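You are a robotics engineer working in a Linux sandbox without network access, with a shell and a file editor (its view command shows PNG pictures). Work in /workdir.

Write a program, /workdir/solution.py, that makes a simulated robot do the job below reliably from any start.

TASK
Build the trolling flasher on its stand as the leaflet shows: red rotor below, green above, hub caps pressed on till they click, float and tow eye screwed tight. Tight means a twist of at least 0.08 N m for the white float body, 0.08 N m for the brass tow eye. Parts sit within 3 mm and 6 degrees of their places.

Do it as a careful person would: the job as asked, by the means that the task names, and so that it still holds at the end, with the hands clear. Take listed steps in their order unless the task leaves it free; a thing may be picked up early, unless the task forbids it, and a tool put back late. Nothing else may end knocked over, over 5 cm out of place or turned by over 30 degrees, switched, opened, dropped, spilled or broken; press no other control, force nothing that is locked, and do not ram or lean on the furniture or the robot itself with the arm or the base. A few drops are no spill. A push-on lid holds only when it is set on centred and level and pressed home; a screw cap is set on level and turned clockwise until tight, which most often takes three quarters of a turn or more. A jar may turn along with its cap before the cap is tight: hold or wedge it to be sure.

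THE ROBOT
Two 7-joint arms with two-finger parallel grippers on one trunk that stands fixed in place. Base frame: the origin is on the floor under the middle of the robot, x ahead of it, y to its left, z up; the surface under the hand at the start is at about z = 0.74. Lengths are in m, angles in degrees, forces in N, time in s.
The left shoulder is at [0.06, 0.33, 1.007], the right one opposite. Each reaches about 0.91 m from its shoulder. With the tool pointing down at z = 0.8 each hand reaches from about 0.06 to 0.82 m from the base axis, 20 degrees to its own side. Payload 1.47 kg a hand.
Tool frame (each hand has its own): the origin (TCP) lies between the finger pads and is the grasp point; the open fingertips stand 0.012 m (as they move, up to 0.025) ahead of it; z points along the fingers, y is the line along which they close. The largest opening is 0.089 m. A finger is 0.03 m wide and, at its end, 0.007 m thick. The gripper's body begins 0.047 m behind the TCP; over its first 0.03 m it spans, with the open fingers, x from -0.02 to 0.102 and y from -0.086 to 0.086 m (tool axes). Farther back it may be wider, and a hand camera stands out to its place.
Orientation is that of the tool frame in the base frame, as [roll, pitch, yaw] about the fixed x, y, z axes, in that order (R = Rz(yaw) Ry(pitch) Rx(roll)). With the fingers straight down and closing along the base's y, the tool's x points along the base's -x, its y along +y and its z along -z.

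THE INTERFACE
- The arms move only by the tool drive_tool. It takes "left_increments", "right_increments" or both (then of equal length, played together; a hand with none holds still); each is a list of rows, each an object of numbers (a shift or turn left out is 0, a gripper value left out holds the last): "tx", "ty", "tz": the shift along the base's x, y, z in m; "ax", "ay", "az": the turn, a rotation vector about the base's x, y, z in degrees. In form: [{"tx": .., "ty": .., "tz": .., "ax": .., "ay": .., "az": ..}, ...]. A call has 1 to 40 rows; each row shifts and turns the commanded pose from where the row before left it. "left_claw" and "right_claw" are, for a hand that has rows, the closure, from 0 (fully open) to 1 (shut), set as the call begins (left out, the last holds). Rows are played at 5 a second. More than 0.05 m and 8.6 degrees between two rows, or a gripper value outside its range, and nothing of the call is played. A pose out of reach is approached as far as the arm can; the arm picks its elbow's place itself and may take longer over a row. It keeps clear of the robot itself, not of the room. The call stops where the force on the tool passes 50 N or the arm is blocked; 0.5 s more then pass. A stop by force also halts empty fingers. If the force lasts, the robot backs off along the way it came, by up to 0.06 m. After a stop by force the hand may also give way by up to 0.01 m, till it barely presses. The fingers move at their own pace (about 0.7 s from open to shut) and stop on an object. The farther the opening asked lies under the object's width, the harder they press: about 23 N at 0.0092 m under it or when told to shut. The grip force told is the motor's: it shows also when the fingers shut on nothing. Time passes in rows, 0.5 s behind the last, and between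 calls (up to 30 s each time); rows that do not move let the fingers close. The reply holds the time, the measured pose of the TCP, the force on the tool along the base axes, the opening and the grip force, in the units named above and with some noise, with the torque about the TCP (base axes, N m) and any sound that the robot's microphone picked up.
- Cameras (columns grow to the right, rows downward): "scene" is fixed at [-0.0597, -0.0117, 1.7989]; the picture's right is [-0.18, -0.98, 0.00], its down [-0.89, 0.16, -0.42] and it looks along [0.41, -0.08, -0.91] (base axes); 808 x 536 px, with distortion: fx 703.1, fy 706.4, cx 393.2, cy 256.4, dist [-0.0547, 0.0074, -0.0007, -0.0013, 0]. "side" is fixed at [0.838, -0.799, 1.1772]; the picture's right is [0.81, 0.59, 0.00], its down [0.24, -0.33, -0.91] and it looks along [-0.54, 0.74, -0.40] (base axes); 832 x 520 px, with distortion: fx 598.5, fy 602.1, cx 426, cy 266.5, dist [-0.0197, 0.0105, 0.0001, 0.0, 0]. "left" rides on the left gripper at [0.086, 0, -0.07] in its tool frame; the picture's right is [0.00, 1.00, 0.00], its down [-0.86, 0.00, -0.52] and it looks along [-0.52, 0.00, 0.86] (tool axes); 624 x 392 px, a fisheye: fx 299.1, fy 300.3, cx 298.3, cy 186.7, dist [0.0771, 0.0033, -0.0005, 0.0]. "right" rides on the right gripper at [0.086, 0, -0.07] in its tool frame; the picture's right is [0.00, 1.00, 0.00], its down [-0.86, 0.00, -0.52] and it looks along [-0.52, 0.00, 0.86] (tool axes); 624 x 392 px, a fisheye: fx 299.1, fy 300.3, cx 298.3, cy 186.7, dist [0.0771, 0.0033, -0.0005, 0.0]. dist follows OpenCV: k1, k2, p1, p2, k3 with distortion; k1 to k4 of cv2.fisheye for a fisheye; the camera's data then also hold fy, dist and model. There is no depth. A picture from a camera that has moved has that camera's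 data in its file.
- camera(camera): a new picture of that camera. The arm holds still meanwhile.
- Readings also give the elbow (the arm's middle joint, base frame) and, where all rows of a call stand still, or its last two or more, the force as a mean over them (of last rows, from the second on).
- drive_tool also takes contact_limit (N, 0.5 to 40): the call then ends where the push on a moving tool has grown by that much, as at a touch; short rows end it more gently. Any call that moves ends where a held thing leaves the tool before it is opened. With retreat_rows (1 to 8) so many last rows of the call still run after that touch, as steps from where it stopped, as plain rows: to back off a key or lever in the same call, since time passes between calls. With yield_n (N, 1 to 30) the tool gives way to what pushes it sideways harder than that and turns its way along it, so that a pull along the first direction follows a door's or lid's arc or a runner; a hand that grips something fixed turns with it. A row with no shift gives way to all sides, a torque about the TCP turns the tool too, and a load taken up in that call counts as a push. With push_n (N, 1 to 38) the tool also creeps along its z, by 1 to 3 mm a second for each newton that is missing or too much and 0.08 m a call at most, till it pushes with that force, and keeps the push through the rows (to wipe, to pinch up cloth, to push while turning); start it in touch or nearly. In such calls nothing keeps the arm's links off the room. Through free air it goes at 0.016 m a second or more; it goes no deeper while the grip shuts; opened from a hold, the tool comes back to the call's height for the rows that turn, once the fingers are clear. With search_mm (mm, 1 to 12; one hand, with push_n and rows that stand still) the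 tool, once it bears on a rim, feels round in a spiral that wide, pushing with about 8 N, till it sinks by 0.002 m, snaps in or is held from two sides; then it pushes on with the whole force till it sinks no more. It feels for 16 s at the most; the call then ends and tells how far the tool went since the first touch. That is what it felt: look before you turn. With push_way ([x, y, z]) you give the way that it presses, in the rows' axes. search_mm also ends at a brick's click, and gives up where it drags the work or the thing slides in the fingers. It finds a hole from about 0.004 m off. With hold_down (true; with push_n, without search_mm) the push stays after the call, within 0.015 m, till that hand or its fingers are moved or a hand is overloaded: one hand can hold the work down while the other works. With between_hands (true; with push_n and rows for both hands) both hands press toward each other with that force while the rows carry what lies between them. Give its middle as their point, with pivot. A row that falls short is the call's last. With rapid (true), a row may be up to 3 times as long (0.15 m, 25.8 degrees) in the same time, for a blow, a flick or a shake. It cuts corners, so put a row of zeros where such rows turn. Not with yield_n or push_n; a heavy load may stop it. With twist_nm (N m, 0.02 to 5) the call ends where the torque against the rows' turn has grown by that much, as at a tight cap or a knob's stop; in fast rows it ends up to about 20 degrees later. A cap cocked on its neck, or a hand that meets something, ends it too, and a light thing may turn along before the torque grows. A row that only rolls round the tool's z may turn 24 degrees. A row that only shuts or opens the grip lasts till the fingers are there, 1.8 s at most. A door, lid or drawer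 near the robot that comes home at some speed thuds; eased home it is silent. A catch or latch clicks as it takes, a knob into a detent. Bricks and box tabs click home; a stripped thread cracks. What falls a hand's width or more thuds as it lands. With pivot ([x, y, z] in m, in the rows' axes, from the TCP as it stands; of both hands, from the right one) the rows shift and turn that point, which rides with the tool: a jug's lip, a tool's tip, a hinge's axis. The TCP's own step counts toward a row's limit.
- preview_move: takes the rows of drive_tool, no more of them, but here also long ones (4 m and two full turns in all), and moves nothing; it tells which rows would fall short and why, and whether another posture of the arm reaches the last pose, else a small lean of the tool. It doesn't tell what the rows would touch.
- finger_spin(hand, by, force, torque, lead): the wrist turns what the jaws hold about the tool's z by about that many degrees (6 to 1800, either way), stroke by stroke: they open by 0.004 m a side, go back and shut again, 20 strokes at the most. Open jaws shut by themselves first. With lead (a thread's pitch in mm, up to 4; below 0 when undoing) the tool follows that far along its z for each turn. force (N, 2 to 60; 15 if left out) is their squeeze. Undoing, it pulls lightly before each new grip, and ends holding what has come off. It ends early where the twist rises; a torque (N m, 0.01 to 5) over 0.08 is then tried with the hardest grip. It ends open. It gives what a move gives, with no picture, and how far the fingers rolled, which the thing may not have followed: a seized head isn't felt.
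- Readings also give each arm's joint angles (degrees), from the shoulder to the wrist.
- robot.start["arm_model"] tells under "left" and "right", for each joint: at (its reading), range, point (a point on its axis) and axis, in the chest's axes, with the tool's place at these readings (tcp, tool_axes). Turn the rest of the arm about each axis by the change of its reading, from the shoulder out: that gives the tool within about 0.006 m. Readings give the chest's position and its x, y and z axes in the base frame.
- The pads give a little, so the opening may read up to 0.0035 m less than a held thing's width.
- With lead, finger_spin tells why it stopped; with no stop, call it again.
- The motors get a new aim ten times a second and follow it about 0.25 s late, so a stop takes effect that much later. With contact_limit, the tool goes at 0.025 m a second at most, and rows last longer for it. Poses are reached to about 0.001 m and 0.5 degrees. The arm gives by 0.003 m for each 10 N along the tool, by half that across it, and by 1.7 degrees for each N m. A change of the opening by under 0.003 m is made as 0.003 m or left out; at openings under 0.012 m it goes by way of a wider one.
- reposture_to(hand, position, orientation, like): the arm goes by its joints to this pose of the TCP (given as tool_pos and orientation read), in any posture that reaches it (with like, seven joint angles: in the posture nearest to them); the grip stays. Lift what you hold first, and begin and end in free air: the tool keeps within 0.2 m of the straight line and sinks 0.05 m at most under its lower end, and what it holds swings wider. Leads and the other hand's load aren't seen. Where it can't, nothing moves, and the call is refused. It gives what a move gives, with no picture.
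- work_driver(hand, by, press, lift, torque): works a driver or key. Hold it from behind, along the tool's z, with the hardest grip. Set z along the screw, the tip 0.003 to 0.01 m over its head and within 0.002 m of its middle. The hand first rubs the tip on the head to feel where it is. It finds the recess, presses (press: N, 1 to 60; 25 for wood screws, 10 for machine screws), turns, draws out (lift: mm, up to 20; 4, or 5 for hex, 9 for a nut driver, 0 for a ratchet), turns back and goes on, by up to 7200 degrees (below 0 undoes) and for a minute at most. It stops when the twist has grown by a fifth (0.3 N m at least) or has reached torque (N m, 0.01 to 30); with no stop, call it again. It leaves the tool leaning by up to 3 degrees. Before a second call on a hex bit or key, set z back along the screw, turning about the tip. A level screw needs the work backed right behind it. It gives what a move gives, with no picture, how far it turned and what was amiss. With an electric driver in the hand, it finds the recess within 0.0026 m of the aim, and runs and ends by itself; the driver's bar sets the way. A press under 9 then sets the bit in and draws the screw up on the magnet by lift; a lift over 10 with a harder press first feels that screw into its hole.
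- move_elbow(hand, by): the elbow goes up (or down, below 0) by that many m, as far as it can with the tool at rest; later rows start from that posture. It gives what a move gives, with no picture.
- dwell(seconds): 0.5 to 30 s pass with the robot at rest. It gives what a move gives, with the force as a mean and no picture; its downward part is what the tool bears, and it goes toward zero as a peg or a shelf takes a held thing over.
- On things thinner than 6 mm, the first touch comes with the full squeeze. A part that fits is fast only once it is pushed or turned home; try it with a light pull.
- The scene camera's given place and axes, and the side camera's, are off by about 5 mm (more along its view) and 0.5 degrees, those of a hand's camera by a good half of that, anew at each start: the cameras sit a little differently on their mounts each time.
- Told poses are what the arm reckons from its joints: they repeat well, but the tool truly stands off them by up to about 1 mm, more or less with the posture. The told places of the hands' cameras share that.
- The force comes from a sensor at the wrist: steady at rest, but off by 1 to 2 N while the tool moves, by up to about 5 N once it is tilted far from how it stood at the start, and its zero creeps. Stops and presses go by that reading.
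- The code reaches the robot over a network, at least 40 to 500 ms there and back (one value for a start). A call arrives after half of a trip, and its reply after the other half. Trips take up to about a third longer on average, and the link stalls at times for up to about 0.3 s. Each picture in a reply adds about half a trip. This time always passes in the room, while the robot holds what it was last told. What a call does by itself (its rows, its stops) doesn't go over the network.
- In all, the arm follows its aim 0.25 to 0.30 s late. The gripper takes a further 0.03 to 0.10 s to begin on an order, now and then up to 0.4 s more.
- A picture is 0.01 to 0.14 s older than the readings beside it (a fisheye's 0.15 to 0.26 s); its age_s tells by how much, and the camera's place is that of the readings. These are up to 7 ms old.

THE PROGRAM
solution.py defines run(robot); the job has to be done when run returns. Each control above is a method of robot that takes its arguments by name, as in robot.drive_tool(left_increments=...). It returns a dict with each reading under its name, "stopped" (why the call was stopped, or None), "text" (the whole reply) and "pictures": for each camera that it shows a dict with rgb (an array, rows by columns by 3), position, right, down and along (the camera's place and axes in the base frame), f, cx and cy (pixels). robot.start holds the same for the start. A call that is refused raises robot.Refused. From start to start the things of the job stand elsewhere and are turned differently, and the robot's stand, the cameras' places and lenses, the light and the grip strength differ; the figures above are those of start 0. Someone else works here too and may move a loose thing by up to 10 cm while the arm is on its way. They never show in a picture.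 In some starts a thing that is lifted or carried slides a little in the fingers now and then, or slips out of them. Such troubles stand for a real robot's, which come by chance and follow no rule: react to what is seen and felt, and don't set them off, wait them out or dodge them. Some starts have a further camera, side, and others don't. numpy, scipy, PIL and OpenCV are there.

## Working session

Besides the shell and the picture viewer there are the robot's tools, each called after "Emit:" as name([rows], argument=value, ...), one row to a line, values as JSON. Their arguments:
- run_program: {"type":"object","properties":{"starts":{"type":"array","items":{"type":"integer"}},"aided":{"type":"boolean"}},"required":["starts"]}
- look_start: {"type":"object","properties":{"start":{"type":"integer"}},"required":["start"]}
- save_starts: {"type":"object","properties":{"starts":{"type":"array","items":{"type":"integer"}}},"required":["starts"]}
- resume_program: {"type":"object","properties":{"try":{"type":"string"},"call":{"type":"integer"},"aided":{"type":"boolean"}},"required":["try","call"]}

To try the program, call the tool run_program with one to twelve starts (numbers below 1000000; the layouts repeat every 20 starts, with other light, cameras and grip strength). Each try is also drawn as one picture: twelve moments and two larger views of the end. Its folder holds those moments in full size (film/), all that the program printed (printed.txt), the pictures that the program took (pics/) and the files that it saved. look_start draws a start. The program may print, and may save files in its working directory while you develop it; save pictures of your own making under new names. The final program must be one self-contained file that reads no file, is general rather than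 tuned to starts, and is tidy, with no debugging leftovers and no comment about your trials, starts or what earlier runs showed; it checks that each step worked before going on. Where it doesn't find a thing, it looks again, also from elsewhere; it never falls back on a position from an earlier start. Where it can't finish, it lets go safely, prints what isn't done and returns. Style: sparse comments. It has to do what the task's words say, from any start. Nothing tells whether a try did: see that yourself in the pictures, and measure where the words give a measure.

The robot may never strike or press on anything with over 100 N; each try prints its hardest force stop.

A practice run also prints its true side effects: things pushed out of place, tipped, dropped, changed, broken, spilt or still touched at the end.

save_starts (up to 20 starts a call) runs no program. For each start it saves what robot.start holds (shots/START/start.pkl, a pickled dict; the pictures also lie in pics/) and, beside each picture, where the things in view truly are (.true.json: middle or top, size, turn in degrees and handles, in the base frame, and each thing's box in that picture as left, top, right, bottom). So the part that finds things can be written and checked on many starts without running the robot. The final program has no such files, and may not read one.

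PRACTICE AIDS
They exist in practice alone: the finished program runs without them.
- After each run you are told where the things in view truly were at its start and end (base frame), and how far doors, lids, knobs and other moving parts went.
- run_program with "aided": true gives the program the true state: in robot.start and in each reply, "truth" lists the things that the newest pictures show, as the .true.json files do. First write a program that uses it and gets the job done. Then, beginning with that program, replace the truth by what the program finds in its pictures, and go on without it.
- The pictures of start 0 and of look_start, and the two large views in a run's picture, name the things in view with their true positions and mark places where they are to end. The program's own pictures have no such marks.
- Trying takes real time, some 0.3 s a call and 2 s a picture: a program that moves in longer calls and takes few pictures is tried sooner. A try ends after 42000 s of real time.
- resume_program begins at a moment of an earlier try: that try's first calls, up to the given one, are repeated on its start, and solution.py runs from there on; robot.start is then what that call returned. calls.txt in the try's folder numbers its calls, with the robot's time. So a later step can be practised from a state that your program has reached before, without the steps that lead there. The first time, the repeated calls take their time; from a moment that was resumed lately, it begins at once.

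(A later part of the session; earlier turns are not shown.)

Emit:
run_program(starts=[0,1,4,7,10,13], aided=true)

```text
start 0: the program ran to its end; ended at 2147 s after 935 calls; force stops 0; side effects: none; picture: runs/012_start0/film.png
truly, at the start (base frame, m): rigging stand middle [0.43, -0.062, 0.756], turned -123.0 degrees; yellow keel weight middle [0.36, 0.11, 0.797], turned -90.0 degrees; pink spacer bead middle [0.465, 0.258, 0.758], turned 100.0 degrees; pink spacer bead middle [0.315, 0.073, 0.758], turned -104.0 degrees; pink spacer bead middle [0.267, -0.313, 0.746], turned -74.0 degrees; red rotor hub middle [0.266, 0.24, 0.762], turned 7.0 degrees; red leaf vane middle [0.435, 0.364, 0.751], turned 10.0 degrees; red leaf vane middle [0.457, 0.221, 0.766], turned 0.0 degrees; red leaf vane middle [0.457, 0.159, 0.766], turned 0.0 degrees; red leaf vane middle [0.457, 0.097, 0.766], turned 0.0 degrees; green rotor hub middle [0.25, -0.373, 0.752], turned 136.0 degrees; green leaf vane middle [0.461, -0.251, 0.766], turned 0.0 degrees; green leaf vane middle [0.421, -0.487, 0.751], turned -180.0 degrees; green leaf vane middle [0.32, -0.426, 0.762], turned -116.0 degrees; green leaf vane middle [0.534, -0.437, 0.752], turned 0.0 degrees; red hub cap middle [0.34, 0.204, 0.757], turned -90.0 degrees
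truly, at the end (base frame, m): rigging stand middle [0.391, 0.031, 0.756], turned 179.0 degrees; yellow keel weight middle [0.391, 0.031, 0.799], turned -2.0 degrees; pink spacer bead middle [0.39, 0.031, 0.887], turned 156.0 degrees; pink spacer bead middle [0.39, 0.031, 0.934], turned -114.0 degrees; pink spacer bead middle [0.39, 0.031, 0.794], turned -133.0 degrees; red rotor hub middle [0.391, 0.031, 0.812], turned -13.0 degrees; red leaf vane middle [0.379, -0.021, 0.814], turned -103.0 degrees; red leaf vane middle [0.443, 0.017, 0.814], turned -16.0 degrees; red leaf vane middle [0.338, 0.041, 0.814], turned 171.0 degrees; red leaf vane middle [0.404, 0.083, 0.814], turned 75.0 degrees; green rotor hub middle [0.39, 0.031, 0.905], turned 48.0 degrees; green leaf vane middle [0.43, -0.004, 0.907], turned -42.0 degrees; green leaf vane middle [0.425, 0.071, 0.907], turned 49.0 degrees; green leaf vane middle [0.353, -0.008, 0.907], turned -134.0 degrees; green leaf vane middle [0.349, 0.066, 0.907], turned 140.0 degrees; red hub cap middle [0.391, 0.031, 0.83], turned -98.0 degrees
Not done: making the float fast
cpu 317 calls 935 MB 367

start 1: the program ran to its end; ended at 2018 s after 1100 calls; force stops 0; side effects: none; picture: runs/012_start1/film.png
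truly, at the start (base frame, m): rigging stand middle [0.407, 0.09, 0.756], turned 78.0 degrees; yellow keel weight middle [0.331, 0.247, 0.783], turned -171.0 degrees; pink spacer bead middle [0.282, 0.552, 0.746], turned 120.0 degrees; pink spacer bead middle [0.325, 0.205, 0.746], turned 16.0 degrees; pink spacer bead middle [0.294, -0.033, 0.758], turned -170.0 degrees; red rotor hub middle [0.34, 0.478, 0.764], turned -90.0 degrees; red leaf vane middle [0.484, 0.547, 0.752], turned 54.0 degrees; red leaf vane middle [0.456, 0.421, 0.766], turned 0.0 degrees; red leaf vane middle [0.359, 0.56, 0.75], turned 145.0 degrees; red leaf vane middle [0.403, 0.246, 0.752], turned -83.0 degrees; green rotor hub middle [0.359, -0.276, 0.764], turned -40.0 degrees; green leaf vane middle [0.457, -0.057, 0.766], turned 0.0 degrees; green leaf vane middle [0.243, -0.31, 0.75], turned -89.0 degrees; green leaf vane middle [0.384, -0.159, 0.762], turned -45.0 degrees; green leaf vane middle [0.457, -0.243, 0.766], turned 0.0 degrees; red hub cap middle [0.34, 0.404, 0.757], turned -90.0 degrees
truly, at the end (base frame, m): rigging stand middle [0.416, 0.076, 0.756], turned 90.0 degrees; yellow keel weight middle [0.416, 0.076, 0.799], turned 90.0 degrees; pink spacer bead middle [0.417, 0.076, 0.794], turned 35.0 degrees; pink spacer bead middle [0.416, 0.076, 0.887], turned -127.0 degrees; pink spacer bead middle [0.417, 0.076, 0.934], turned -15.0 degrees; red rotor hub middle [0.416, 0.076, 0.812], turned -170.0 degrees; red leaf vane middle [0.409, 0.129, 0.814], turned 97.0 degrees; red leaf vane middle [0.469, 0.085, 0.814], turned 10.0 degrees; red leaf vane middle [0.364, 0.066, 0.814], turned -169.0 degrees; red leaf vane middle [0.428, 0.023, 0.814], turned -77.0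 degrees; green rotor hub middle [0.416, 0.076, 0.905], turned -111.0 degrees; green leaf vane middle [0.435, 0.126, 0.906], turned 69.0 degrees; green leaf vane middle [0.366, 0.094, 0.907], turned 160.0 degrees; green leaf vane middle [0.397, 0.025, 0.906], turned -111.0 degrees; green leaf vane middle [0.466, 0.056, 0.906], turned -21.0 degrees; red hub cap middle [0.416, 0.076, 0.83], turned -134.0 degrees
Not done: making the float fast; eye (the stand is not as it was)
cpu 252 calls 1100 MB 361

start 4: the program ran to its end; ended at 2157 s after 1083 calls; force stops 0; side effects: none; picture: runs/012_start4/film.png
truly, at the start (base frame, m): rigging stand middle [0.506, -0.059, 0.756], turned -137.0 degrees; yellow keel weight middle [0.46, 0.16, 0.797], turned -90.0 degrees; pink spacer bead middle [0.39, 0.35, 0.758], turned -27.0 degrees; pink spacer bead middle [0.432, 0.113, 0.758], turned -72.0 degrees; pink spacer bead middle [0.448, -0.264, 0.758], turned 2.0 degrees; red rotor hub middle [0.506, 0.395, 0.758], turned 107.0 degrees; red leaf vane middle [0.538, 0.14, 0.764], turned -121.0 degrees; red leaf vane middle [0.556, 0.271, 0.766], turned 0.0 degrees; red leaf vane middle [0.385, 0.423, 0.75], turned 121.0 degrees; red leaf vane middle [0.452, 0.068, 0.75], turned 135.0 degrees; green rotor hub middle [0.437, -0.339, 0.764], turned -150.0 degrees; green leaf vane middle [0.557, -0.207, 0.766], turned 0.0 degrees; green leaf vane middle [0.557, -0.269, 0.766], turned 0.0 degrees; green leaf vane middle [0.393, -0.486, 0.746], turned -149.0 degrees; green leaf vane middle [0.502, -0.448, 0.758], turned -55.0 degrees; red hub cap middle [0.44, 0.254, 0.757], turned -90.0 degrees
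truly, at the end (base frame, m): rigging stand middle [0.506, -0.059, 0.756], turned -137.0 degrees; yellow keel weight middle [0.506, -0.059, 0.799], turned -137.0 degrees; pink spacer bead middle [0.507, -0.059, 0.794], turned -169.0 degrees; pink spacer bead middle [0.506, -0.059, 0.934], turned -174.0 degrees; pink spacer bead middle [0.507, -0.058, 0.887], turned 176.0 degrees; red rotor hub middle [0.507, -0.059, 0.812], turned -45.0 degrees; red leaf vane middle [0.546, -0.095, 0.814], turned -42.0 degrees; red leaf vane middle [0.545, -0.021, 0.814], turned 44.0 degrees; red leaf vane middle [0.47, -0.019, 0.814], turned 132.0 degrees; red leaf vane middle [0.468, -0.096, 0.814], turned -136.0 degrees; green rotor hub middle [0.506, -0.059, 0.905], turned -143.0 degrees; green leaf vane middle [0.537, -0.103, 0.907], turned -55.0 degrees; green leaf vane middle [0.548, -0.027, 0.907], turned 38.0 degrees; green leaf vane middle [0.472, -0.017, 0.907], turned 130.0 degrees; green leaf vane middle [0.463, -0.091, 0.907], turned -143.0 degrees; red hub cap middle [0.507, -0.059, 0.83], turned 156.0 degrees
Not done: making the float fast; eye (there is no place to lay the eye down)
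cpu 356 calls 1083 MB 368

start 7: the program ran to its end; ended at 3186 s after 1543 calls; force stops 1, the hardest at 51 N; side effects: none; picture: runs/012_start7/film.png
truly, at the start (base frame, m): rigging stand middle [0.42, -0.02, 0.756], turned 173.0 degrees; yellow keel weight middle [0.436, 0.049, 0.758], turned -74.0 degrees; pink spacer bead middle [0.463, 0.407, 0.746], turned 119.0 degrees; pink spacer bead middle [0.325, 0.078, 0.747], turned 21.0 degrees; pink spacer bead middle [0.31, -0.205, 0.758], turned -90.0 degrees; red rotor hub middle [0.318, 0.331, 0.764], turned -14.0 degrees; red leaf vane middle [0.289, 0.425, 0.75], turned 92.0 degrees; red leaf vane middle [0.456, 0.271, 0.766], turned 0.0 degrees; red leaf vane middle [0.457, 0.209, 0.766], turned 0.0 degrees; red leaf vane middle [0.342, 0.133, 0.759], turned 85.0 degrees; green rotor hub middle [0.292, -0.415, 0.764], turned 170.0 degrees; green leaf vane middle [0.457, -0.207, 0.766], turned 0.0 degrees; green leaf vane middle [0.457, -0.269, 0.766], turned 0.0 degrees; green leaf vane middle [0.457, -0.331, 0.766], turned 0.0 degrees; green leaf vane middle [0.524, -0.398, 0.758], turned 38.0 degrees; red hub cap middle [0.34, 0.254, 0.757], turned -90.0 degrees
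truly, at the end (base frame, m): rigging stand middle [0.41, -0.025, 0.756], turned 166.0 degrees; yellow keel weight middle [0.465, 0.055, 0.778], turned 74.0 degrees; pink spacer bead middle [0.419, 0.11, 0.829], turned 24.0 degrees; pink spacer bead middle [0.467, 0.052, 0.775], turned 105.0 degrees; pink spacer bead middle [0.394, 0.139, 0.856], turned 134.0 degrees; red rotor hub middle [0.458, 0.063, 0.786], turned 4.0 degrees; red leaf vane middle [0.477, 0.108, 0.766], turned 64.0 degrees; red leaf vane middle [0.5, 0.068, 0.819], turned 5.0 degrees; red leaf vane middle [0.412, 0.061, 0.76], turned -175.0 degrees; red leaf vane middle [0.437, 0.022, 0.813], turned -116.0 degrees; green rotor hub middle [0.409, 0.121, 0.839], turned 8.0 degrees; green leaf vane middle [0.424, 0.164, 0.81], turned 69.0 degrees; green leaf vane middle [0.452, 0.13, 0.871], turned 11.0 degrees; green leaf vane middle [0.366, 0.117, 0.807], turned -173.0 degrees; green leaf vane middle [0.391, 0.081, 0.869], turned -113.0 degrees; red hub cap middle [0.448, 0.075, 0.797], turned 102.0 degrees
Not done: making the float fast; eye (the stand is not as it was)
cpu 463 calls 1543 MB 354

start 10: the program ran to its end; ended at 1698 s after 905 calls; force stops 0; side effects: none; picture: runs/012_start10/film.png
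truly, at the start (base frame, m): rigging stand middle [0.342, 0.011, 0.756], turned 180.0 degrees; yellow keel weight middle [0.419, 0.103, 0.783], turned 12.0 degrees; pink spacer bead middle [0.29, 0.252, 0.758], turned -171.0 degrees; pink spacer bead middle [0.336, 0.195, 0.758], turned -163.0 degrees; pink spacer bead middle [0.31, -0.155, 0.758], turned -90.0 degrees; red rotor hub middle [0.385, 0.399, 0.764], turned 43.0 degrees; red leaf vane middle [0.503, 0.477, 0.753], turned 26.0 degrees; red leaf vane middle [0.471, 0.309, 0.766], turned -6.0 degrees; red leaf vane middle [0.465, 0.247, 0.766], turned -6.0 degrees; red leaf vane middle [0.458, 0.185, 0.766], turned -6.0 degrees; green rotor hub middle [0.289, -0.39, 0.761], turned -77.0 degrees; green leaf vane middle [0.457, -0.157, 0.766], turned 0.0 degrees; green leaf vane middle [0.457, -0.219, 0.766], turned 0.0 degrees; green leaf vane middle [0.457, -0.281, 0.766], turned 0.0 degrees; green leaf vane middle [0.457, -0.343, 0.766], turned 0.0 degrees; red hub cap middle [0.353, 0.304, 0.757], turned -96.0 degrees
truly, at the end (base frame, m): rigging stand middle [0.342, 0.011, 0.756], turned 180.0 degrees; yellow keel weight middle [0.342, 0.011, 0.799], turned -2.0 degrees; pink spacer bead middle [0.343, 0.011, 0.794], turned -158.0 degrees; pink spacer bead middle [0.342, 0.011, 0.934], turned 32.0 degrees; pink spacer bead middle [0.342, 0.011, 0.887], turned -110.0 degrees; red rotor hub middle [0.343, 0.011, 0.812], turned -177.0 degrees; red leaf vane middle [0.348, -0.042, 0.814], turned -84.0 degrees; red leaf vane middle [0.397, 0.014, 0.814], turned 3.0 degrees; red leaf vane middle [0.29, 0.008, 0.814], turned -177.0 degrees; red leaf vane middle [0.341, 0.065, 0.814], turned 92.0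 degrees; green rotor hub middle [0.343, 0.011, 0.905], turned -84.0 degrees; green leaf vane middle [0.338, 0.065, 0.907], turned 94.0 degrees; green leaf vane middle [0.348, -0.042, 0.907], turned -84.0 degrees; green leaf vane middle [0.396, 0.017, 0.907], turned 6.0 degrees; green leaf vane middle [0.289, 0.006, 0.907], turned -174.0 degrees; red hub cap middle [0.343, 0.011, 0.83], turned -104.0 degrees
Not done: eye (the stand is not as it was)
cpu 276 calls 905 MB 354

start 13: the program ran to its end; ended at 1944 s after 1059 calls; force stops 0; side effects: none; picture: runs/012_start13/film.png
truly, at the start (base frame, m): rigging stand middle [0.455, -0.002, 0.756], turned -90.0 degrees; yellow keel weight middle [0.353, 0.078, 0.783], turned -49.0 degrees; pink spacer bead middle [0.424, 0.39, 0.746], turned 8.0 degrees; pink spacer bead middle [0.31, 0.145, 0.758], turned -90.0 degrees; pink spacer bead middle [0.31, -0.205, 0.758], turned -90.0 degrees; red rotor hub middle [0.267, 0.211, 0.762], turned -12.0 degrees; red leaf vane middle [0.456, 0.333, 0.766], turned 0.0 degrees; red leaf vane middle [0.456, 0.271, 0.766], turned 0.0 degrees; red leaf vane middle [0.457, 0.209, 0.766], turned 0.0 degrees; red leaf vane middle [0.458, 0.101, 0.75], turned -3.0 degrees; green rotor hub middle [0.256, -0.441, 0.759], turned 45.0 degrees; green leaf vane middle [0.457, -0.207, 0.766], turned 0.0 degrees; green leaf vane middle [0.457, -0.269, 0.766], turned 0.0 degrees; green leaf vane middle [0.509, -0.365, 0.765], turned -175.0 degrees; green leaf vane middle [0.343, -0.4, 0.762], turned -89.0 degrees; red hub cap middle [0.34, 0.254, 0.757], turned -90.0 degrees
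truly, at the end (base frame, m): rigging stand middle [0.455, -0.002, 0.756], turned -90.0 degrees; yellow keel weight middle [0.455, -0.002, 0.799], turned -91.0 degrees; pink spacer bead middle [0.454, -0.002, 0.887], turned -85.0 degrees; pink spacer bead middle [0.455, -0.002, 0.934], turned 118.0 degrees; red rotor hub middle [0.455, -0.002, 0.812], turned -2.0 degrees; red leaf vane middle [0.509, -0.003, 0.814], turned -1.0 degrees; red leaf vane middle [0.457, 0.052, 0.814], turned 88.0 degrees; red leaf vane middle [0.401, 0.001, 0.814], turned 178.0 degrees; red leaf vane middle [0.453, -0.055, 0.814], turned -92.0 degrees; green rotor hub middle [0.455, -0.002, 0.905], turned -18.0 degrees; green leaf vane middle [0.441, -0.054, 0.907], turned -103.0 degrees; green leaf vane middle [0.403, 0.015, 0.907], turned 162.0 degrees; green leaf vane middle [0.471, 0.05, 0.907], turned 72.0 degrees; green leaf vane middle [0.505, -0.018, 0.907], turned -18.0 degrees; red hub cap middle [0.455, -0.002, 0.83], turned -85.0 degrees; green hub cap middle [0.455, -0.002, 0.922], turned 160.0 degrees
Not done: making the float fast; eye (the stand is not as it was)
cpu 316 calls 1059 MB 355
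```

```bash
cd /workdir; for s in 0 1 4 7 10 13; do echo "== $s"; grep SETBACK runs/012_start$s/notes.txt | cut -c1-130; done
```

```text
== 0
[230 t423 c77] SETBACK Setback the red vane is not in its place
[367 t827 c91] SETBACK Setback the float is not in its place
[372 t840 c93] SETBACK Lost the stand is not as it was
[404 t922 c127] SETBACK Lost the float has been moved
[439 t1006 c156] SETBACK Lost the float has been moved
[603 t1304 c200] SETBACK Lost the green vane slipped out of the fingers
[713 t1535 c244] SETBACK Lost the stand is not as it was
[834 t1795 c300] SETBACK Setback the bead is not in its place
== 1
[220 t374 c53] SETBACK Setback the red vane does not go in
[225 t384 c54] SETBACK Setback the red vane cannot be handed over as it is held
[234 t396 c56] SETBACK Lost the red vane is not where it was
[460 t887 c94] SETBACK Setback the float is not in its place
[465 t894 c96] SETBACK Lost there is no float to be had
[499 t950 c112] SETBACK Lost the float has been moved
[532 t1007 c130] SETBACK Lost the float has been moved
[775 t1383 c176] SETBACK Lost the fingers missed the green cap
[877 t1555 c212] SETBACK Setback the eye had to be moved into the open
[961 t1824 c223] SETBACK Setback the eye is not in its place
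[975 t1846 c227] SETBACK Setback the eye had to be fastened again
[990 t1871 c230] SETBACK Setback the eye had to be fastened again
[1005 t1896 c234] SETBACK Setback the eye had to be fastened again
[1010 t1905 c236] SETBACK Lost the stand is not as it was
[1040 t1940 c241] SETBACK Lost the stand is not as it was
[1069 t1977 c246] SETBACK Lost the stand is not as it was
[1098 t2012 c252] SETBACK Lost the stand is not as it was
== 4
[228 t361 c63] SETBACK Lost the red vane slipped out of the fingers
[271 t447 c88] SETBACK Setback the red vane had to be moved into the open
[448 t891 c103] SETBACK Setback the float is not in its place
[456 t907 c105] SETBACK Lost there is no float to be had
[488 t970 c133] SETBACK Lost the float has been moved
[520 t1026 c156] SETBACK Lost the float has been moved
[576 t1132 c186] SETBACK Lost the bead is not in its place
[832 t1593 c241] SETBACK Setback the green cap does not go in
[851 t1640 c246] SETBACK Lost there is no bead to be had
[922 t1781 c281] SETBACK Setback the bead is not in its place
[980 t1923 c298] SETBACK Setback the eye does not go in
[1007 t2002 c304] SETBACK Setback the eye does not go in
[1028 t2042 c310] SETBACK Lost the eye slipped out of the fingers
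[1081 t2127 c329] SETBACK Setback the right hand has no free way
[1081 t2127 c330] SETBACK Setback the right hand has no free way
[1081 t2127 c335] SETBACK Setback there is no place to lay the eye down
[1081 t2127 c340] SETBACK Setback there is no place to lay the eye down
[1081 t2127 c345] SETBACK Setback there is no place to lay the eye down
[1081 t2127 c350] SETBACK Setback there is no place to lay the eye down
== 7
[189 t357 c65] SETBACK Setback the right arm was held up
[244 t456 c71] SETBACK Setback the red vane had to be moved into the open
[248 t462 c72] SETBACK Lost the red vane is not where it was
[299 t557 c91] SETBACK Lost the red vane slipped out of the fingers
[379 t730 c114] SETBACK Lost the red vane is not in its place
[428 t824 c138] SETBACK Setback the red vane had to be moved into the open
[437 t844 c140] SETBACK Lost the red vane is not where it was
[499 t962 c163] SETBACK Setback the red vane has slid in the fingers
[504 t975 c163] SETBACK Setback the red vane cannot be handed over as it is held
[669 t1463 c180] SETBACK Setback the float is not in its place
[676 t1476 c183] SETBACK Lost there is no float to be had
[705 t1536 c205] SETBACK Lost the stand is not as it was
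[734 t1592 c221] SETBACK Lost the stand is not as it was
[774 t1673 c243] SETBACK Lost the bead slipped out of the fingers
[858 t1835 c274] SETBACK Lost the green hub slipped out of the fingers
[1001 t2122 c324] SETBACK Lost the green vane slipped out of the fingers
[1057 t2226 c347] SETBACK Setback there is no place to look from
[1058 t2229 c348] SETBACK Setback there is no place to look from
[1084 t2285 c354] SETBACK Setback there is no place to look from
[1085 t2287 c355] SETBACK Setback there is no place to look from
[1102 t2322 c358] SETBACK Lost the green vane is not where it was
[1271 t2625 c388] SETBACK Lost the right arm was held up
[1273 t2629 c388] SETBACK Lost the bead slipped out of the fingers
[1341 t2768 c412] SETBACK Setback the bead is not in its place
[1377 t2840 c423] SETBACK Setback there is no place to look from
[1378 t2844 c425] SETBACK Setback there is no place to look from
[1431 t2995 c438] SETBACK Setback the eye does not go in
[1447 t3030 c443] SETBACK Lost the stand is not as it was
[1450 t3038 c443] SETBACK Setback the left arm was held up
[1451 t3040 c443] SETBACK Lost the eye slipped out of the fingers
[1482 t3085 c450] SETBACK Lost the stand is not as it was
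[1512 t3135 c456] SETBACK Lost the stand is not as it was
[1541 t3179 c463] SETBACK Lost the stand is not as it was
== 10
[328 t613 c76] SETBACK Setback the float is not in its place
[336 t630 c79] SETBACK Lost the float has been moved
[370 t694 c107] SETBACK Lost the float has been moved
[419 t818 c137] SETBACK Setback the float had to be fastened again
[467 t906 c155] SETBACK Setback the left arm was held up
[469 t908 c156] SETBACK Lost the left arm was held up
[712 t1239 c206] SETBACK Setback the eye is not to be made out in the fingers
[715 t1244 c209] SETBACK Setback the eye is not to be made out in the fingers
[741 t1286 c219] SETBACK Setback the eye is not to be made out in the fingers
[743 t1286 c224] SETBACK Setback the eye is not to be made out in the fingers
[769 t1337 c237] SETBACK Setback the eye is not to be made out in the fingers
[772 t1342 c242] SETBACK Setback the eye is not to be made out in the fingers
[857 t1630 c262] SETBACK Lost the eye is not in its place
[898 t1687 c272] SETBACK Setback the eye had to be fastened again
[903 t1692 c276] SETBACK Lost the stand is not as it was
== 13
[151 t226 c60] SETBACK Lost the red vane slipped out of the fingers
[249 t379 c98] SETBACK Lost the red vane slipped out of the fingers
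[291 t458 c121] SETBACK Setback the red vane had to be moved into the open
[375 t594 c132] SETBACK Lost the float slipped out of the fingers
[486 t912 c159] SETBACK Setback the float is not in its place
[491 t918 c161] SETBACK Lost there is no float to be had
[519 t974 c183] SETBACK Lost the float has been moved
[824 t1452 c256] SETBACK Setback the eye had to be moved into the open
[829 t1457 c258] SETBACK Lost the eye is not where it was
[877 t1527 c273] SETBACK Setback there is no place to look from
[878 t1532 c276] SETBACK Setback there is no place to look from
[963 t1815 c295] SETBACK Lost the eye is not in its place
[1001 t1867 c302] SETBACK Setback the eye had to be fastened again
[1006 t1874 c304] SETBACK Lost the stand is not as it was
[1032 t1906 c310] SETBACK Lost the stand is not as it was
[1057 t1937 c316] SETBACK Lost the stand is not as it was
```

View /workdir/runs/012_start0/film.png

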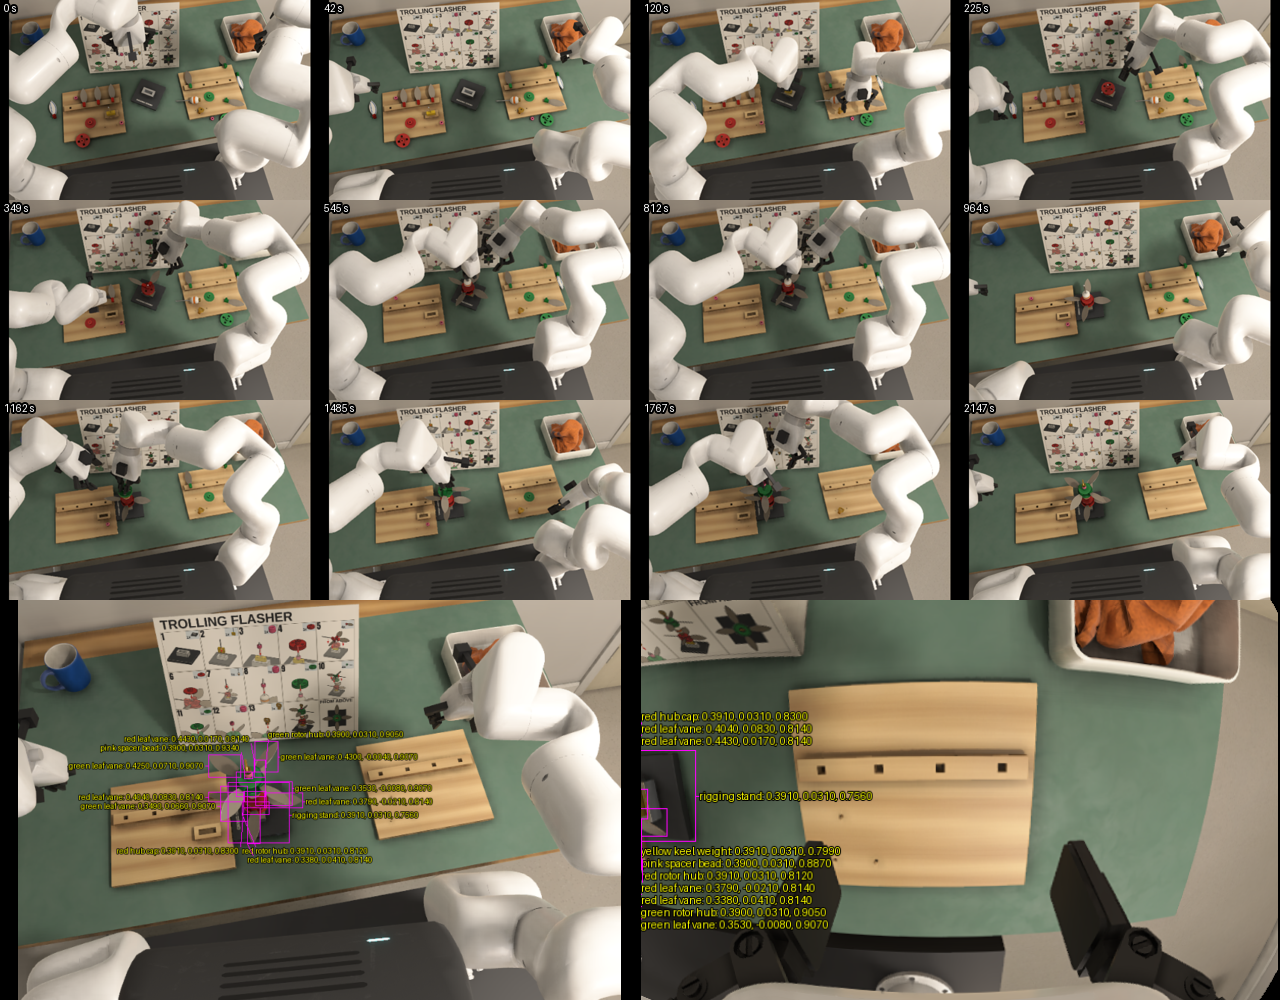

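```bash
cd /workdir; for s in 0 1 4 7 10 13; do stat -c '%y' runs/012_start$s/notes.txt | cut -c12-19; done; grep -n "" runs/012_start0/notes.txt | awk -F'[][ ]' '{n=$2+0} n>=296 && n<=445' | cut -d: -f2- | cut -c1-190
```

```text
00:32:43
00:09:43
00:29:36
01:35:45
23:48:30
00:09:00
[296 t545 c89] stroke 0 90.0 0.02 [0.4 0.8 3.5] 4.8 [427.64 -62.82 938.95]
[301 t570 c89] stroke 1 90.0 -0.01 [0.2 0.9 3.3] 4.8 [428.34 -63.22 938.65]
[306 t596 c89] stroke 2 90.0 0.02 [-0.3 -0.4 2.8] 4.8 [429.64 -63.82 939.25]
[311 t623 c89] stroke 3 90.0 0.02 [-0.7 -0.6 2.9] 5.3 [431.14 -64.22 938.85]
[316 t648 c89] stroke 4 90.0 0.03 [-1. -0.6 3. ] 5.3 [432.14 -64.92 938.55]
[321 t674 c90] stroke 5 90.0 0.04 [-1.5 -0.9 2.8] 5.3 [433.14 -65.62 938.85]
[326 t699 c90] stroke 6 90.0 0.02 [-2.6 0.7 2.1] 5.5 [434.44 -65.52 938.65]
[331 t724 c90] stroke 7 90.0 0.02 [-3. 1. 4.1] 5.5 [435.14 -66.62 938.75]
[336 t752 c90] stopped left stopped in row 9 (left hand): the torque grew by the amount asked; the commanded pose is now the measured one [-1.9 1.2 1.1] [-0.34 0.11 0. ]
[337 t754 c90] tightening 56.49 0.0 [-0.1 0.3 2.6] 4.8
[338 t756 c90] tightening 60.49 0.0 [0.1 0.4 2.8] 4.8
[339 t758 c90] tightening 64.49 0.01 [0.1 0.2 2.9] 4.8
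[340 t760 c90] tightening 68.49 -0.02 [ 0. -0.1 2.4] 4.8
[341 t762 c90] tightening 72.49 0.0 [0.1 0.5 3. ] 4.8
[342 t765 c90] tightening 76.49 0.01 [-0.1 0.2 2.9] 4.8
[343 t767 c90] tightening 80.49 0.01 [0.1 0.3 2.6] 4.8
[344 t769 c90] tightening 84.49 0.01 [-0.4 0.6 3.2] 4.8
[345 t771 c90] tightening 88.49 0.01 [-0.1 0.5 3.1] 4.8
[346 t773 c90] tightening 92.49 -0.0 [-0.2 1.3 2.7] 4.8
[346 t773 c90] stroke 8 92.49 -0.0 [-0.2 1.3 2.7] 4.8 [427.44 -63.02 938.85]
[350 t795 c90] stopped left stopped in row 39 (left hand): the torque grew by the amount asked; the commanded pose is now the measured one [0.5 0.4 0.6] [-0.22 0.04 -0.01]
[351 t797 c90] tightening 29.08 0.01 [0.4 0.9 2.6] 4.8
[352 t799 c90] tightening 33.08 0.0 [0. 1. 2.6] 4.8
[353 t801 c90] tightening 37.08 0.01 [0.4 0.9 3.1] 4.8
[354 t803 c90] tightening 41.08 0.03 [0.4 0.7 2.4] 4.8
[355 t805 c90] tightening 45.08 0.02 [0.5 0.9 3.2] 4.8
[356 t808 c90] tightening 49.08 0.01 [-0.1 0.9 3.3] 4.8
[357 t810 c90] tightening 53.08 0.02 [0.2 1.3 2.9] 4.8
[358 t812 c90] tightening 57.08 0.02 [0.5 1.1 3.3] 4.8
[359 t814 c90] tightening 61.08 0.02 [0.4 0.2 3. ] 4.8
[360 t816 c90] tightening 65.08 0.02 [-0.5 0.7 2.7] 4.8
[360 t816 c90] stroke 9 65.08 0.02 [-0.5 0.7 2.7] 4.8 [426.84 -62.52 938.65]
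[367 t827 c91] on tower float [-0.62 -0.51 2.65] [ 0.2 -0.65 3.15] 0.89 0.75
[367 t827 c91] SETBACK Setback the float is not in its place
[367 t827 c91] ======== step 8 float []
[372 t840 c93] spun? ((-3639.53), (0.12), (0.07)) ((-3291.84), (0.13), (0.06)) [-0.47 -1.44 11.99]
[372 t840 c93] sight [-2.46 -3.33 4.76] [-0.4 -0.57 -0.92] apart [-2.34 2.73 -2.85] 0.13 0.07
[372 t840 c93] SETBACK Lost the stand is not as it was
[397 t874 c95] stand refitted -102.25 -264.25 [0.39 0.03]
[397 t874 c124] survey [0.39 0.03] -1.41 [('green hub', [249, -374, 748], 0, 2855), ('green cap', [366, -325, 754], 0, 1599), ('green vane', [501, -437, 768], 19, 1402), ('green vane', [330,
[397 t874 c124] ======== step 8 float []
[401 t912 c126] spun? ((3389.95), (0.93), (0.36)) ((2408.37), (0.83), (0.28)) [ -0.67 0.15 -11.3 ]
[401 t912 c126] sight [ 0.42 -0.8 1.72] [-0.41 1.05 -1.57] apart [-0.41 3.62 -0.15] 0.94 0.37
[401 t912 c126] on tower float [-0.71 -2.58 1.29] [ 0.08 -0.8 -1.77] 0.92 0.58
[401 t912 c127] plan 0.26 right width 5 q 0.26 lean 0.44 set model
[401 t912 c127] making way for right
[403 t922 c127] posture off [ 34.5 2.8 13. 110.5 -0.7 67.2 -127.6] [ 47.33 2.72 -0. 110.5 -0.06 67.22 -127.9 ]
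[404 t922 c127] last look [0.44 1.04 0.33] 0.52 0.75 0.3
[404 t922 c127] SETBACK Lost the float has been moved
[404 t922 c127] making way for left
[432 t963 c153] survey [0.39 0.03] -1.41 [('green hub', [249, -374, 748], 0, 2711), ('green cap', [366, -325, 754], 0, 1939), ('green vane', [455, -486, 750], 175, 1198), ('green vane', [501
[432 t963 c153] ======== step 8 float []
[433 t992 c153] posture off [ 6.4 2.6 12.4 132.3 46.2 63.6 -19.6] [ 18.68 2.5 0.25 132.31 46.65 63.91 -19.72]
[435 t997 c153] posture off [ 12. -1.9 16.9 138.7 40.5 43.6 73.7] [ 29.39 -1.96 -0.24 138.95 39.62 43.31 74.69]
[436 t997 c155] spun? ((3340.40), (0.93), (0.35)) ((2400.33), (0.83), (0.28)) [ -1.11 0.2 -11.21]
[436 t997 c155] sight [-0.36 -1. 1.07] [-0.7 1.01 -1.33] apart [0.27 3.53 0.51] 0.93 0.35
[436 t997 c155] on tower float [-0.66 -2.29 1.45] [ 0.3 -0.69 -0.8 ] 0.91 0.52
[436 t997 c156] plan 0.26 right width 5 q 0.26 lean 0.53 set model
[436 t997 c156] making way for right
[439 t1006 c156] last look [0.54 0.7 0.4 ] 0.31 0.54 0.19
[439 t1006 c156] SETBACK Lost the float has been moved
[439 t1006 c156] making way for left
```

```bash
cd /workdir; cat > dev/nt.sh <<'E'
#!/bin/bash
# nt.sh RUN lo hi [width]
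awk -F'[][ ]' -v lo=$2 -v hi=$3 '{n=$2+0} n>=lo && n<=hi' /workdir/runs/$1/notes.txt | grep -v "making way\|posture off" | sed 's/ c[0-9]*\]/]/; s/; the commanded pose is now the measured one//' | cut -c1-${4:-170}
E
chmod +x dev/nt.sh; dev/nt.sh 012_start0 270 295; echo ...; dev/nt.sh 012_start0 845 940
```

```text
[270 t493] at grasp [-0.27 0.28 -0.47] [-0.2 0.2 0.5] gape 4.5
[271 t494] shut 29.7 of 30 [-0.5 0.3 0.5] 22.6
[272 t495] ======== step 8 float ['right']
[272 t495] hand over 0.37 width 5 q 0.26 at [ 0.34 -0.26 0.84]
[278 t505] slid? ((736.42), (0.78), (0.69)) ((479.99), (0.77), (0.47)) (0.00, 8.62)
[278 t505] grip right [0.11 0.34 0.05] [ 0. -0.27 0. ] judge 0.79 0.7 opening 29.7
[280 t511] at grasp [-0.18 -0.82 -0.04] [0.4 1. 0.2] gape 4.5
[281 t512] shut 4.8 of 5 [-0.3 0.5 0.3] 21.5
[283 t515] ======== step 8 float ['left']
[283 t515] reposture refused 0.25 [ 64.2 16.6 6.5 140.8 18.1 -30.9 -10.7] [ 46.78 13.17 0. 100.99 0. 65.83 73.89]
[290 t524] spun? ((4047.86), (0.94), (0.55)) ((1549.73), (0.75), (0.26)) [ 0.68 -0.72 -12.47]
[290 t524] sight [-0.42 -0.19 1.69] [ 0.29 -0.33 -1.33] apart [-0.21 2.13 0.56] 0.95 0.55
[290 t524] slid? ((749.42), (0.83), (0.73)) ((751.36), (0.83), (0.73)) (0.00, 0.34)
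[290 t524] grip left [-0.11 -0.3 -0.77] [-0.34 -0.01 0. ] judge 0.84 0.74 opening 4.8
[293 t528] sight [-0.38 0.54 1.41] [ 0.49 -0.55 -1.54] apart [-0.23 1.43 0.69] 0.95 0.55
[293 t528] slid? ((715.15), (0.81), (0.74)) ((715.15), (0.81), (0.74)) (0.00, 0.26)
[293 t528] grip left [ 0.5 -0.08 -0.16] [-0.03 -0.26 0. ] judge 0.81 0.75 opening 4.8
[294 t531] before descent [-0.21 0.06 12.51] entry 9.0 lean 1.12
[295 t534] stopped left stopped in row 9 (left hand): the force on the tool changed by as much as was asked; the commanded pose now lies on the row's line, as far along a
[295 t534] down [-0.81 1.14 5.91] [0.2 0.6 0.8]
...
[845 t1822] last look [ 0.24 -0.16 1.06] 0.19 0.97 0.64
[847 t1828] at grasp [-0.09 0.46 -0.33] [-1.1 0.7 0.3] gape 4.5
[848 t1829] shut 26.0 of 26.0 [-1.4 0.3 0.3] 23.4
[849 t1830] ======== step 17 eye ['right']
[849 t1830] hand over 1.13 width 4.0 q 0.44 at [ 0.33 -0.22 0.85]
[849 t1830] reposture refused 0.25 [ 7.6 -17.6 -0.1 164.3 14.5 42.4 38.4] [ -5.69 -5.66 -0.38 145.3 36.36 74.36 -147.05]
[856 t1842] slid? ((408.25), (0.86), (0.69)) ((411.26), (0.87), (0.68)) (0.00, 0.57)
[856 t1842] grip right [-0.7 0.02 0.61] [-0.44 -0.1 -0.51] judge 0.87 0.7 opening 26.0
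[858 t1848] at grasp [ 0.22 0.3 -0.3 ] [ 0.7 0.4 -0.8] gape 4.5
[859 t1849] shut 4.0 of 4.0 [ 0.6 0.7 -1.1] 20.7
[861 t1852] ======== step 17 eye ['left']
[861 t1852] reposture refused 0.25 [-80.3 -18.5 139.4 137.4 -23.4 -18.9 121. ] [ 42.25 -6.17 0. 115.65 -0. 70.51 -109.16]
[863 t1856] reposture refused 0.33 [-62.5 -9.5 115.8 129.3 -43.6 7.2 84. ] [ 42.25 -6.17 0. 115.65 -0. 70.51 -109.16]
[865 t1859] reposture refused 0.5 [-61.5 2.9 114.4 122.8 -46.3 34.9 31.7] [ 42.25 -6.17 0. 115.65 -0. 70.51 -109.16]
[867 t1863] reposture refused 1 [-58.9 2.3 108. 118.7 -27.6 54.4 -35.5] [ 42.25 -6.17 0. 115.65 -0. 70.51 -109.16]
[873 t1872] spun? ((5054.71), (0.94), (0.51)) ((2428.68), (0.77), (0.26)) [-0.35 -0.38 12.04]
[873 t1872] sight [-1.04 0.18 2.74] [ 0.18 -0.16 -0.05] apart [-0.31 0.33 3.27] 0.95 0.52
[873 t1872] slid? ((258.45), (0.83), (0.64)) ((269.38), (0.83), (0.71)) (0.00, 0.69)
[873 t1872] grip left [-1.95 -0.61 1.37] [ 0.3 -0.22 0.71] judge 0.84 0.65 opening 4.0
[876 t1878] sight [-1.13 0.36 2.94] [ 0.24 -0.3 -0.15] apart [-0.34 0.05 3.08] 0.95 0.52
[876 t1878] slid? ((244.01), (0.80), (0.68)) ((244.01), (0.80), (0.68)) (0.00, 0.66)
[876 t1878] grip left [-0.26 -0.13 -0.11] [-0.4 0.51 -0.12] judge 0.81 0.69 opening 4.0
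[877 t1882] before descent [ 0.81 -0.51 12.68] entry 9.0 lean 0.6
[878 t1884] stopped left stopped in row 8 (left hand): the force on the tool changed by as much as was asked; the commanded pose now lies on the row's line, as far along 
[878 t1884] down [ 0.27 -0.64 6.58] [ 0.5 0.5 -0.5]
[879 t1902] searched [ 0.71 -3.09 5.91] [0.3 1.2 4.9]
[880 t1903] stopped left stopped in row 3 (left hand): the force on the tool changed by as much as was asked; the commanded pose now lies on the row's line, as far along 
[880 t1903] down again [ 0.31 -3.57 5.9 ] [ 0.6 0.7 -0.9]
[881 t1912] stroke 0 90.0 0.03 [0.3 0.9 2.1] 4.0 [388.3 31.12 994.69]
[886 t1936] stroke 1 90.0 0.02 [0.3 0.8 2.8] 4.0 [388.4 30.52 994.59]
[891 t1962] stroke 2 90.0 0.02 [-0.1 0.5 3. ] 4.0 [388.8 29.52 994.79]
[896 t1991] stroke 3 90.0 0.01 [-0.7 1.5 3.1] 4.0 [389.1 28.32 994.39]
[901 t2019] stroke 4 90.0 0.01 [-0.2 0.9 3.1] 4.0 [389.1 27.92 994.59]
[906 t2045] stroke 5 90.0 0.02 [-0.3 0.9 3.1] 4.0 [389.3 26.82 994.39]
[911 t2072] stroke 6 90.0 0.02 [-0.2 1.4 2.4] 4.0 [389. 26.02 994.39]
[916 t2098] stroke 7 90.0 -0.0 [-0.4 1.1 -0.7] 4.0 [389.7 26.22 993.79]
[920 t2118] stopped left stopped in row 30 (left hand): the torque grew by the amount asked [0.2 1.3 0.2] [-0.16 0.06 0. ]
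[921 t2120] tightening 0.87 0.04 [0. 0.9 1.9] 4.0
[922 t2122] tightening 4.87 0.05 [-0.1 0.8 2. ] 4.0
[923 t2124] tightening 8.87 0.07 [-0.2 1.2 2.4] 4.0
[924 t2126] tightening 12.87 0.08 [-0.4 1.6 2.5] 4.0
[925 t2128] tightening 16.87 0.09 [-0.2 1.2 2.5] 4.0
[926 t2130] tightening 20.87 0.11 [-0.6 1.1 2.1] 4.0
[927 t2132] tightening 24.87 0.12 [0.3 1.3 2.3] 4.0
[928 t2134] tightening 28.87 0.13 [-0.1 1.1 2.1] 4.0
[932 t2137] on tower eye [ 1.02 -0.36 2.4 ] [ 2.19 0.77 153.4 ] 0.79 0.62
```

```bash
cd /workdir; dev/nt.sh 012_start10 296 425 | grep -v "survey"
```

```text
[300 t510] stroke 5 90.0 0.01 [-2.4 0.6 3.9] 4.8 [345.75 7.73 939.06]
[305 t531] stroke 6 90.0 0.01 [-3.2 0.1 4.5] 4.8 [346.55 7.23 939.06]
[310 t553] stroke 7 90.0 0.02 [-2.1 0.2 3.5] 4.8 [346.45 7.23 939.46]
[315 t577] stroke 8 90.0 -0.0 [-2.9 0.3 1.4] 4.8 [346.15 6.43 938.46]
[320 t602] stroke 9 90.0 0.01 [-3.5 -0.3 5.8] 5.3 [346.25 6.33 938.56]
[325 t612] glide off [ 3.46 -4.03 0.16] [-1.3 0.3 0.4]
[328 t613] on tower float [0.94 0.23 2.59] [-0.24 0.52 3.95] 0.91 0.75
[328 t613] SETBACK Setback the float is not in its place
[328 t613] ======== step 8 float []
[333 t622] spun? ((3740.95), (0.96), (0.44)) ((1663.84), (0.77), (0.22)) [ 0.46 0.5 12.25]
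[333 t622] sight [-3.09 -2.64 0.05] [ 0.53 -0.15 1.74] apart [0.98 3.9 1.15] 0.96 0.45
[333 t622] on tower float [-0.06 -1.91 2.26] [-1.19 0.76 -2.28] 0.89 0.56
[333 t622] plan 0.26 right width 5 q 0.26 lean 0.9 set model
[336 t630] last look [0.68 0.41 0.05] 0.39 0.68 0.22
[336 t630] SETBACK Lost the float has been moved
[363 t658] ======== step 8 float []
[367 t689] spun? ((3692.96), (0.96), (0.43)) ((1822.18), (0.80), (0.20)) [ 0.65 0.26 11.42]
[367 t689] sight [-2.73 -2.38 -0.54] [0.5 0.03 1.58] apart [-0.17 2.9 1.52] 0.96 0.43
[367 t689] on tower float [-0.04 -1.45 2.65] [-0.09 0.43 -6.89] 0.88 0.56
[367 t689] plan 0.26 left width 5 q 0.26 lean 0.64 set model
[370 t694] last look [-0.17 1.72 0.2 ] 0.45 0.69 0.23
[370 t694] SETBACK Lost the float has been moved
[396 t720] ======== step 8 float []
[400 t754] spun? ((3852.31), (0.97), (0.46)) ((1728.30), (0.78), (0.21)) [ 0.54 0.39 12.21]
[400 t754] sight [-2.4 -2.29 0.14] [ 0.68 -0.16 1.86] apart [-0.06 3.32 1.03] 0.97 0.46
[400 t754] on tower float [ 0.01 -2.03 2.43] [-1.17 0.75 -2.28] 0.89 0.56
[400 t754] plan 0.26 right width 5 q 0.26 lean 0.78 set model
[403 t762] last look [ 1.14 1.54 -0.36] 0.28 0.8 0.49
[405 t767] at grasp [-0.65 0.24 0.31] [-0.2 0.2 1.1] gape 4.5
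[406 t768] shut 4.8 of 5 [0.3 0.9 1.2] 25.9
[407 t779] stroke 0 90.0 0.03 [-0.7 0.3 3.8] 4.8 [345.27 8.22 935.35]
[412 t806] stroke 1 90.0 0.02 [-1. -0.3 5. ] 4.8 [345.17 8.22 935.05]
[416 t814] stopped right stopped in row 3 (right hand): the torque grew by the amount asked [-1. 0.6 1.3] [ 0.06 -0.04 -0.03]
[417 t816] stopped right stopped in row 3 (right hand): the torque grew by the amount asked [-0.8 1.1 1.4] [ 0.09 0.03 -0.04]
[417 t816] tightening -84.11 -0.01 [-0.8 1.1 1.4] 4.8
[419 t818] SETBACK Setback the float had to be fastened again
[419 t818] ======== step 8 float []
[424 t827] spun? ((3647.88), (0.95), (0.42)) ((1750.27), (0.79), (0.21)) [ 0.77 0.34 11.5 ]
[424 t827] sight [-3.66 -1.65 0.62] [ 0.43 -0.4 1.79] apart [1.02 3.08 0.68] 0.96 0.43
[424 t827] on tower float [-0.01 -3. 1.95] [-1.36 0.89 -2.92] 0.88 0.55
[424 t827] ======== step 9 bead []
```

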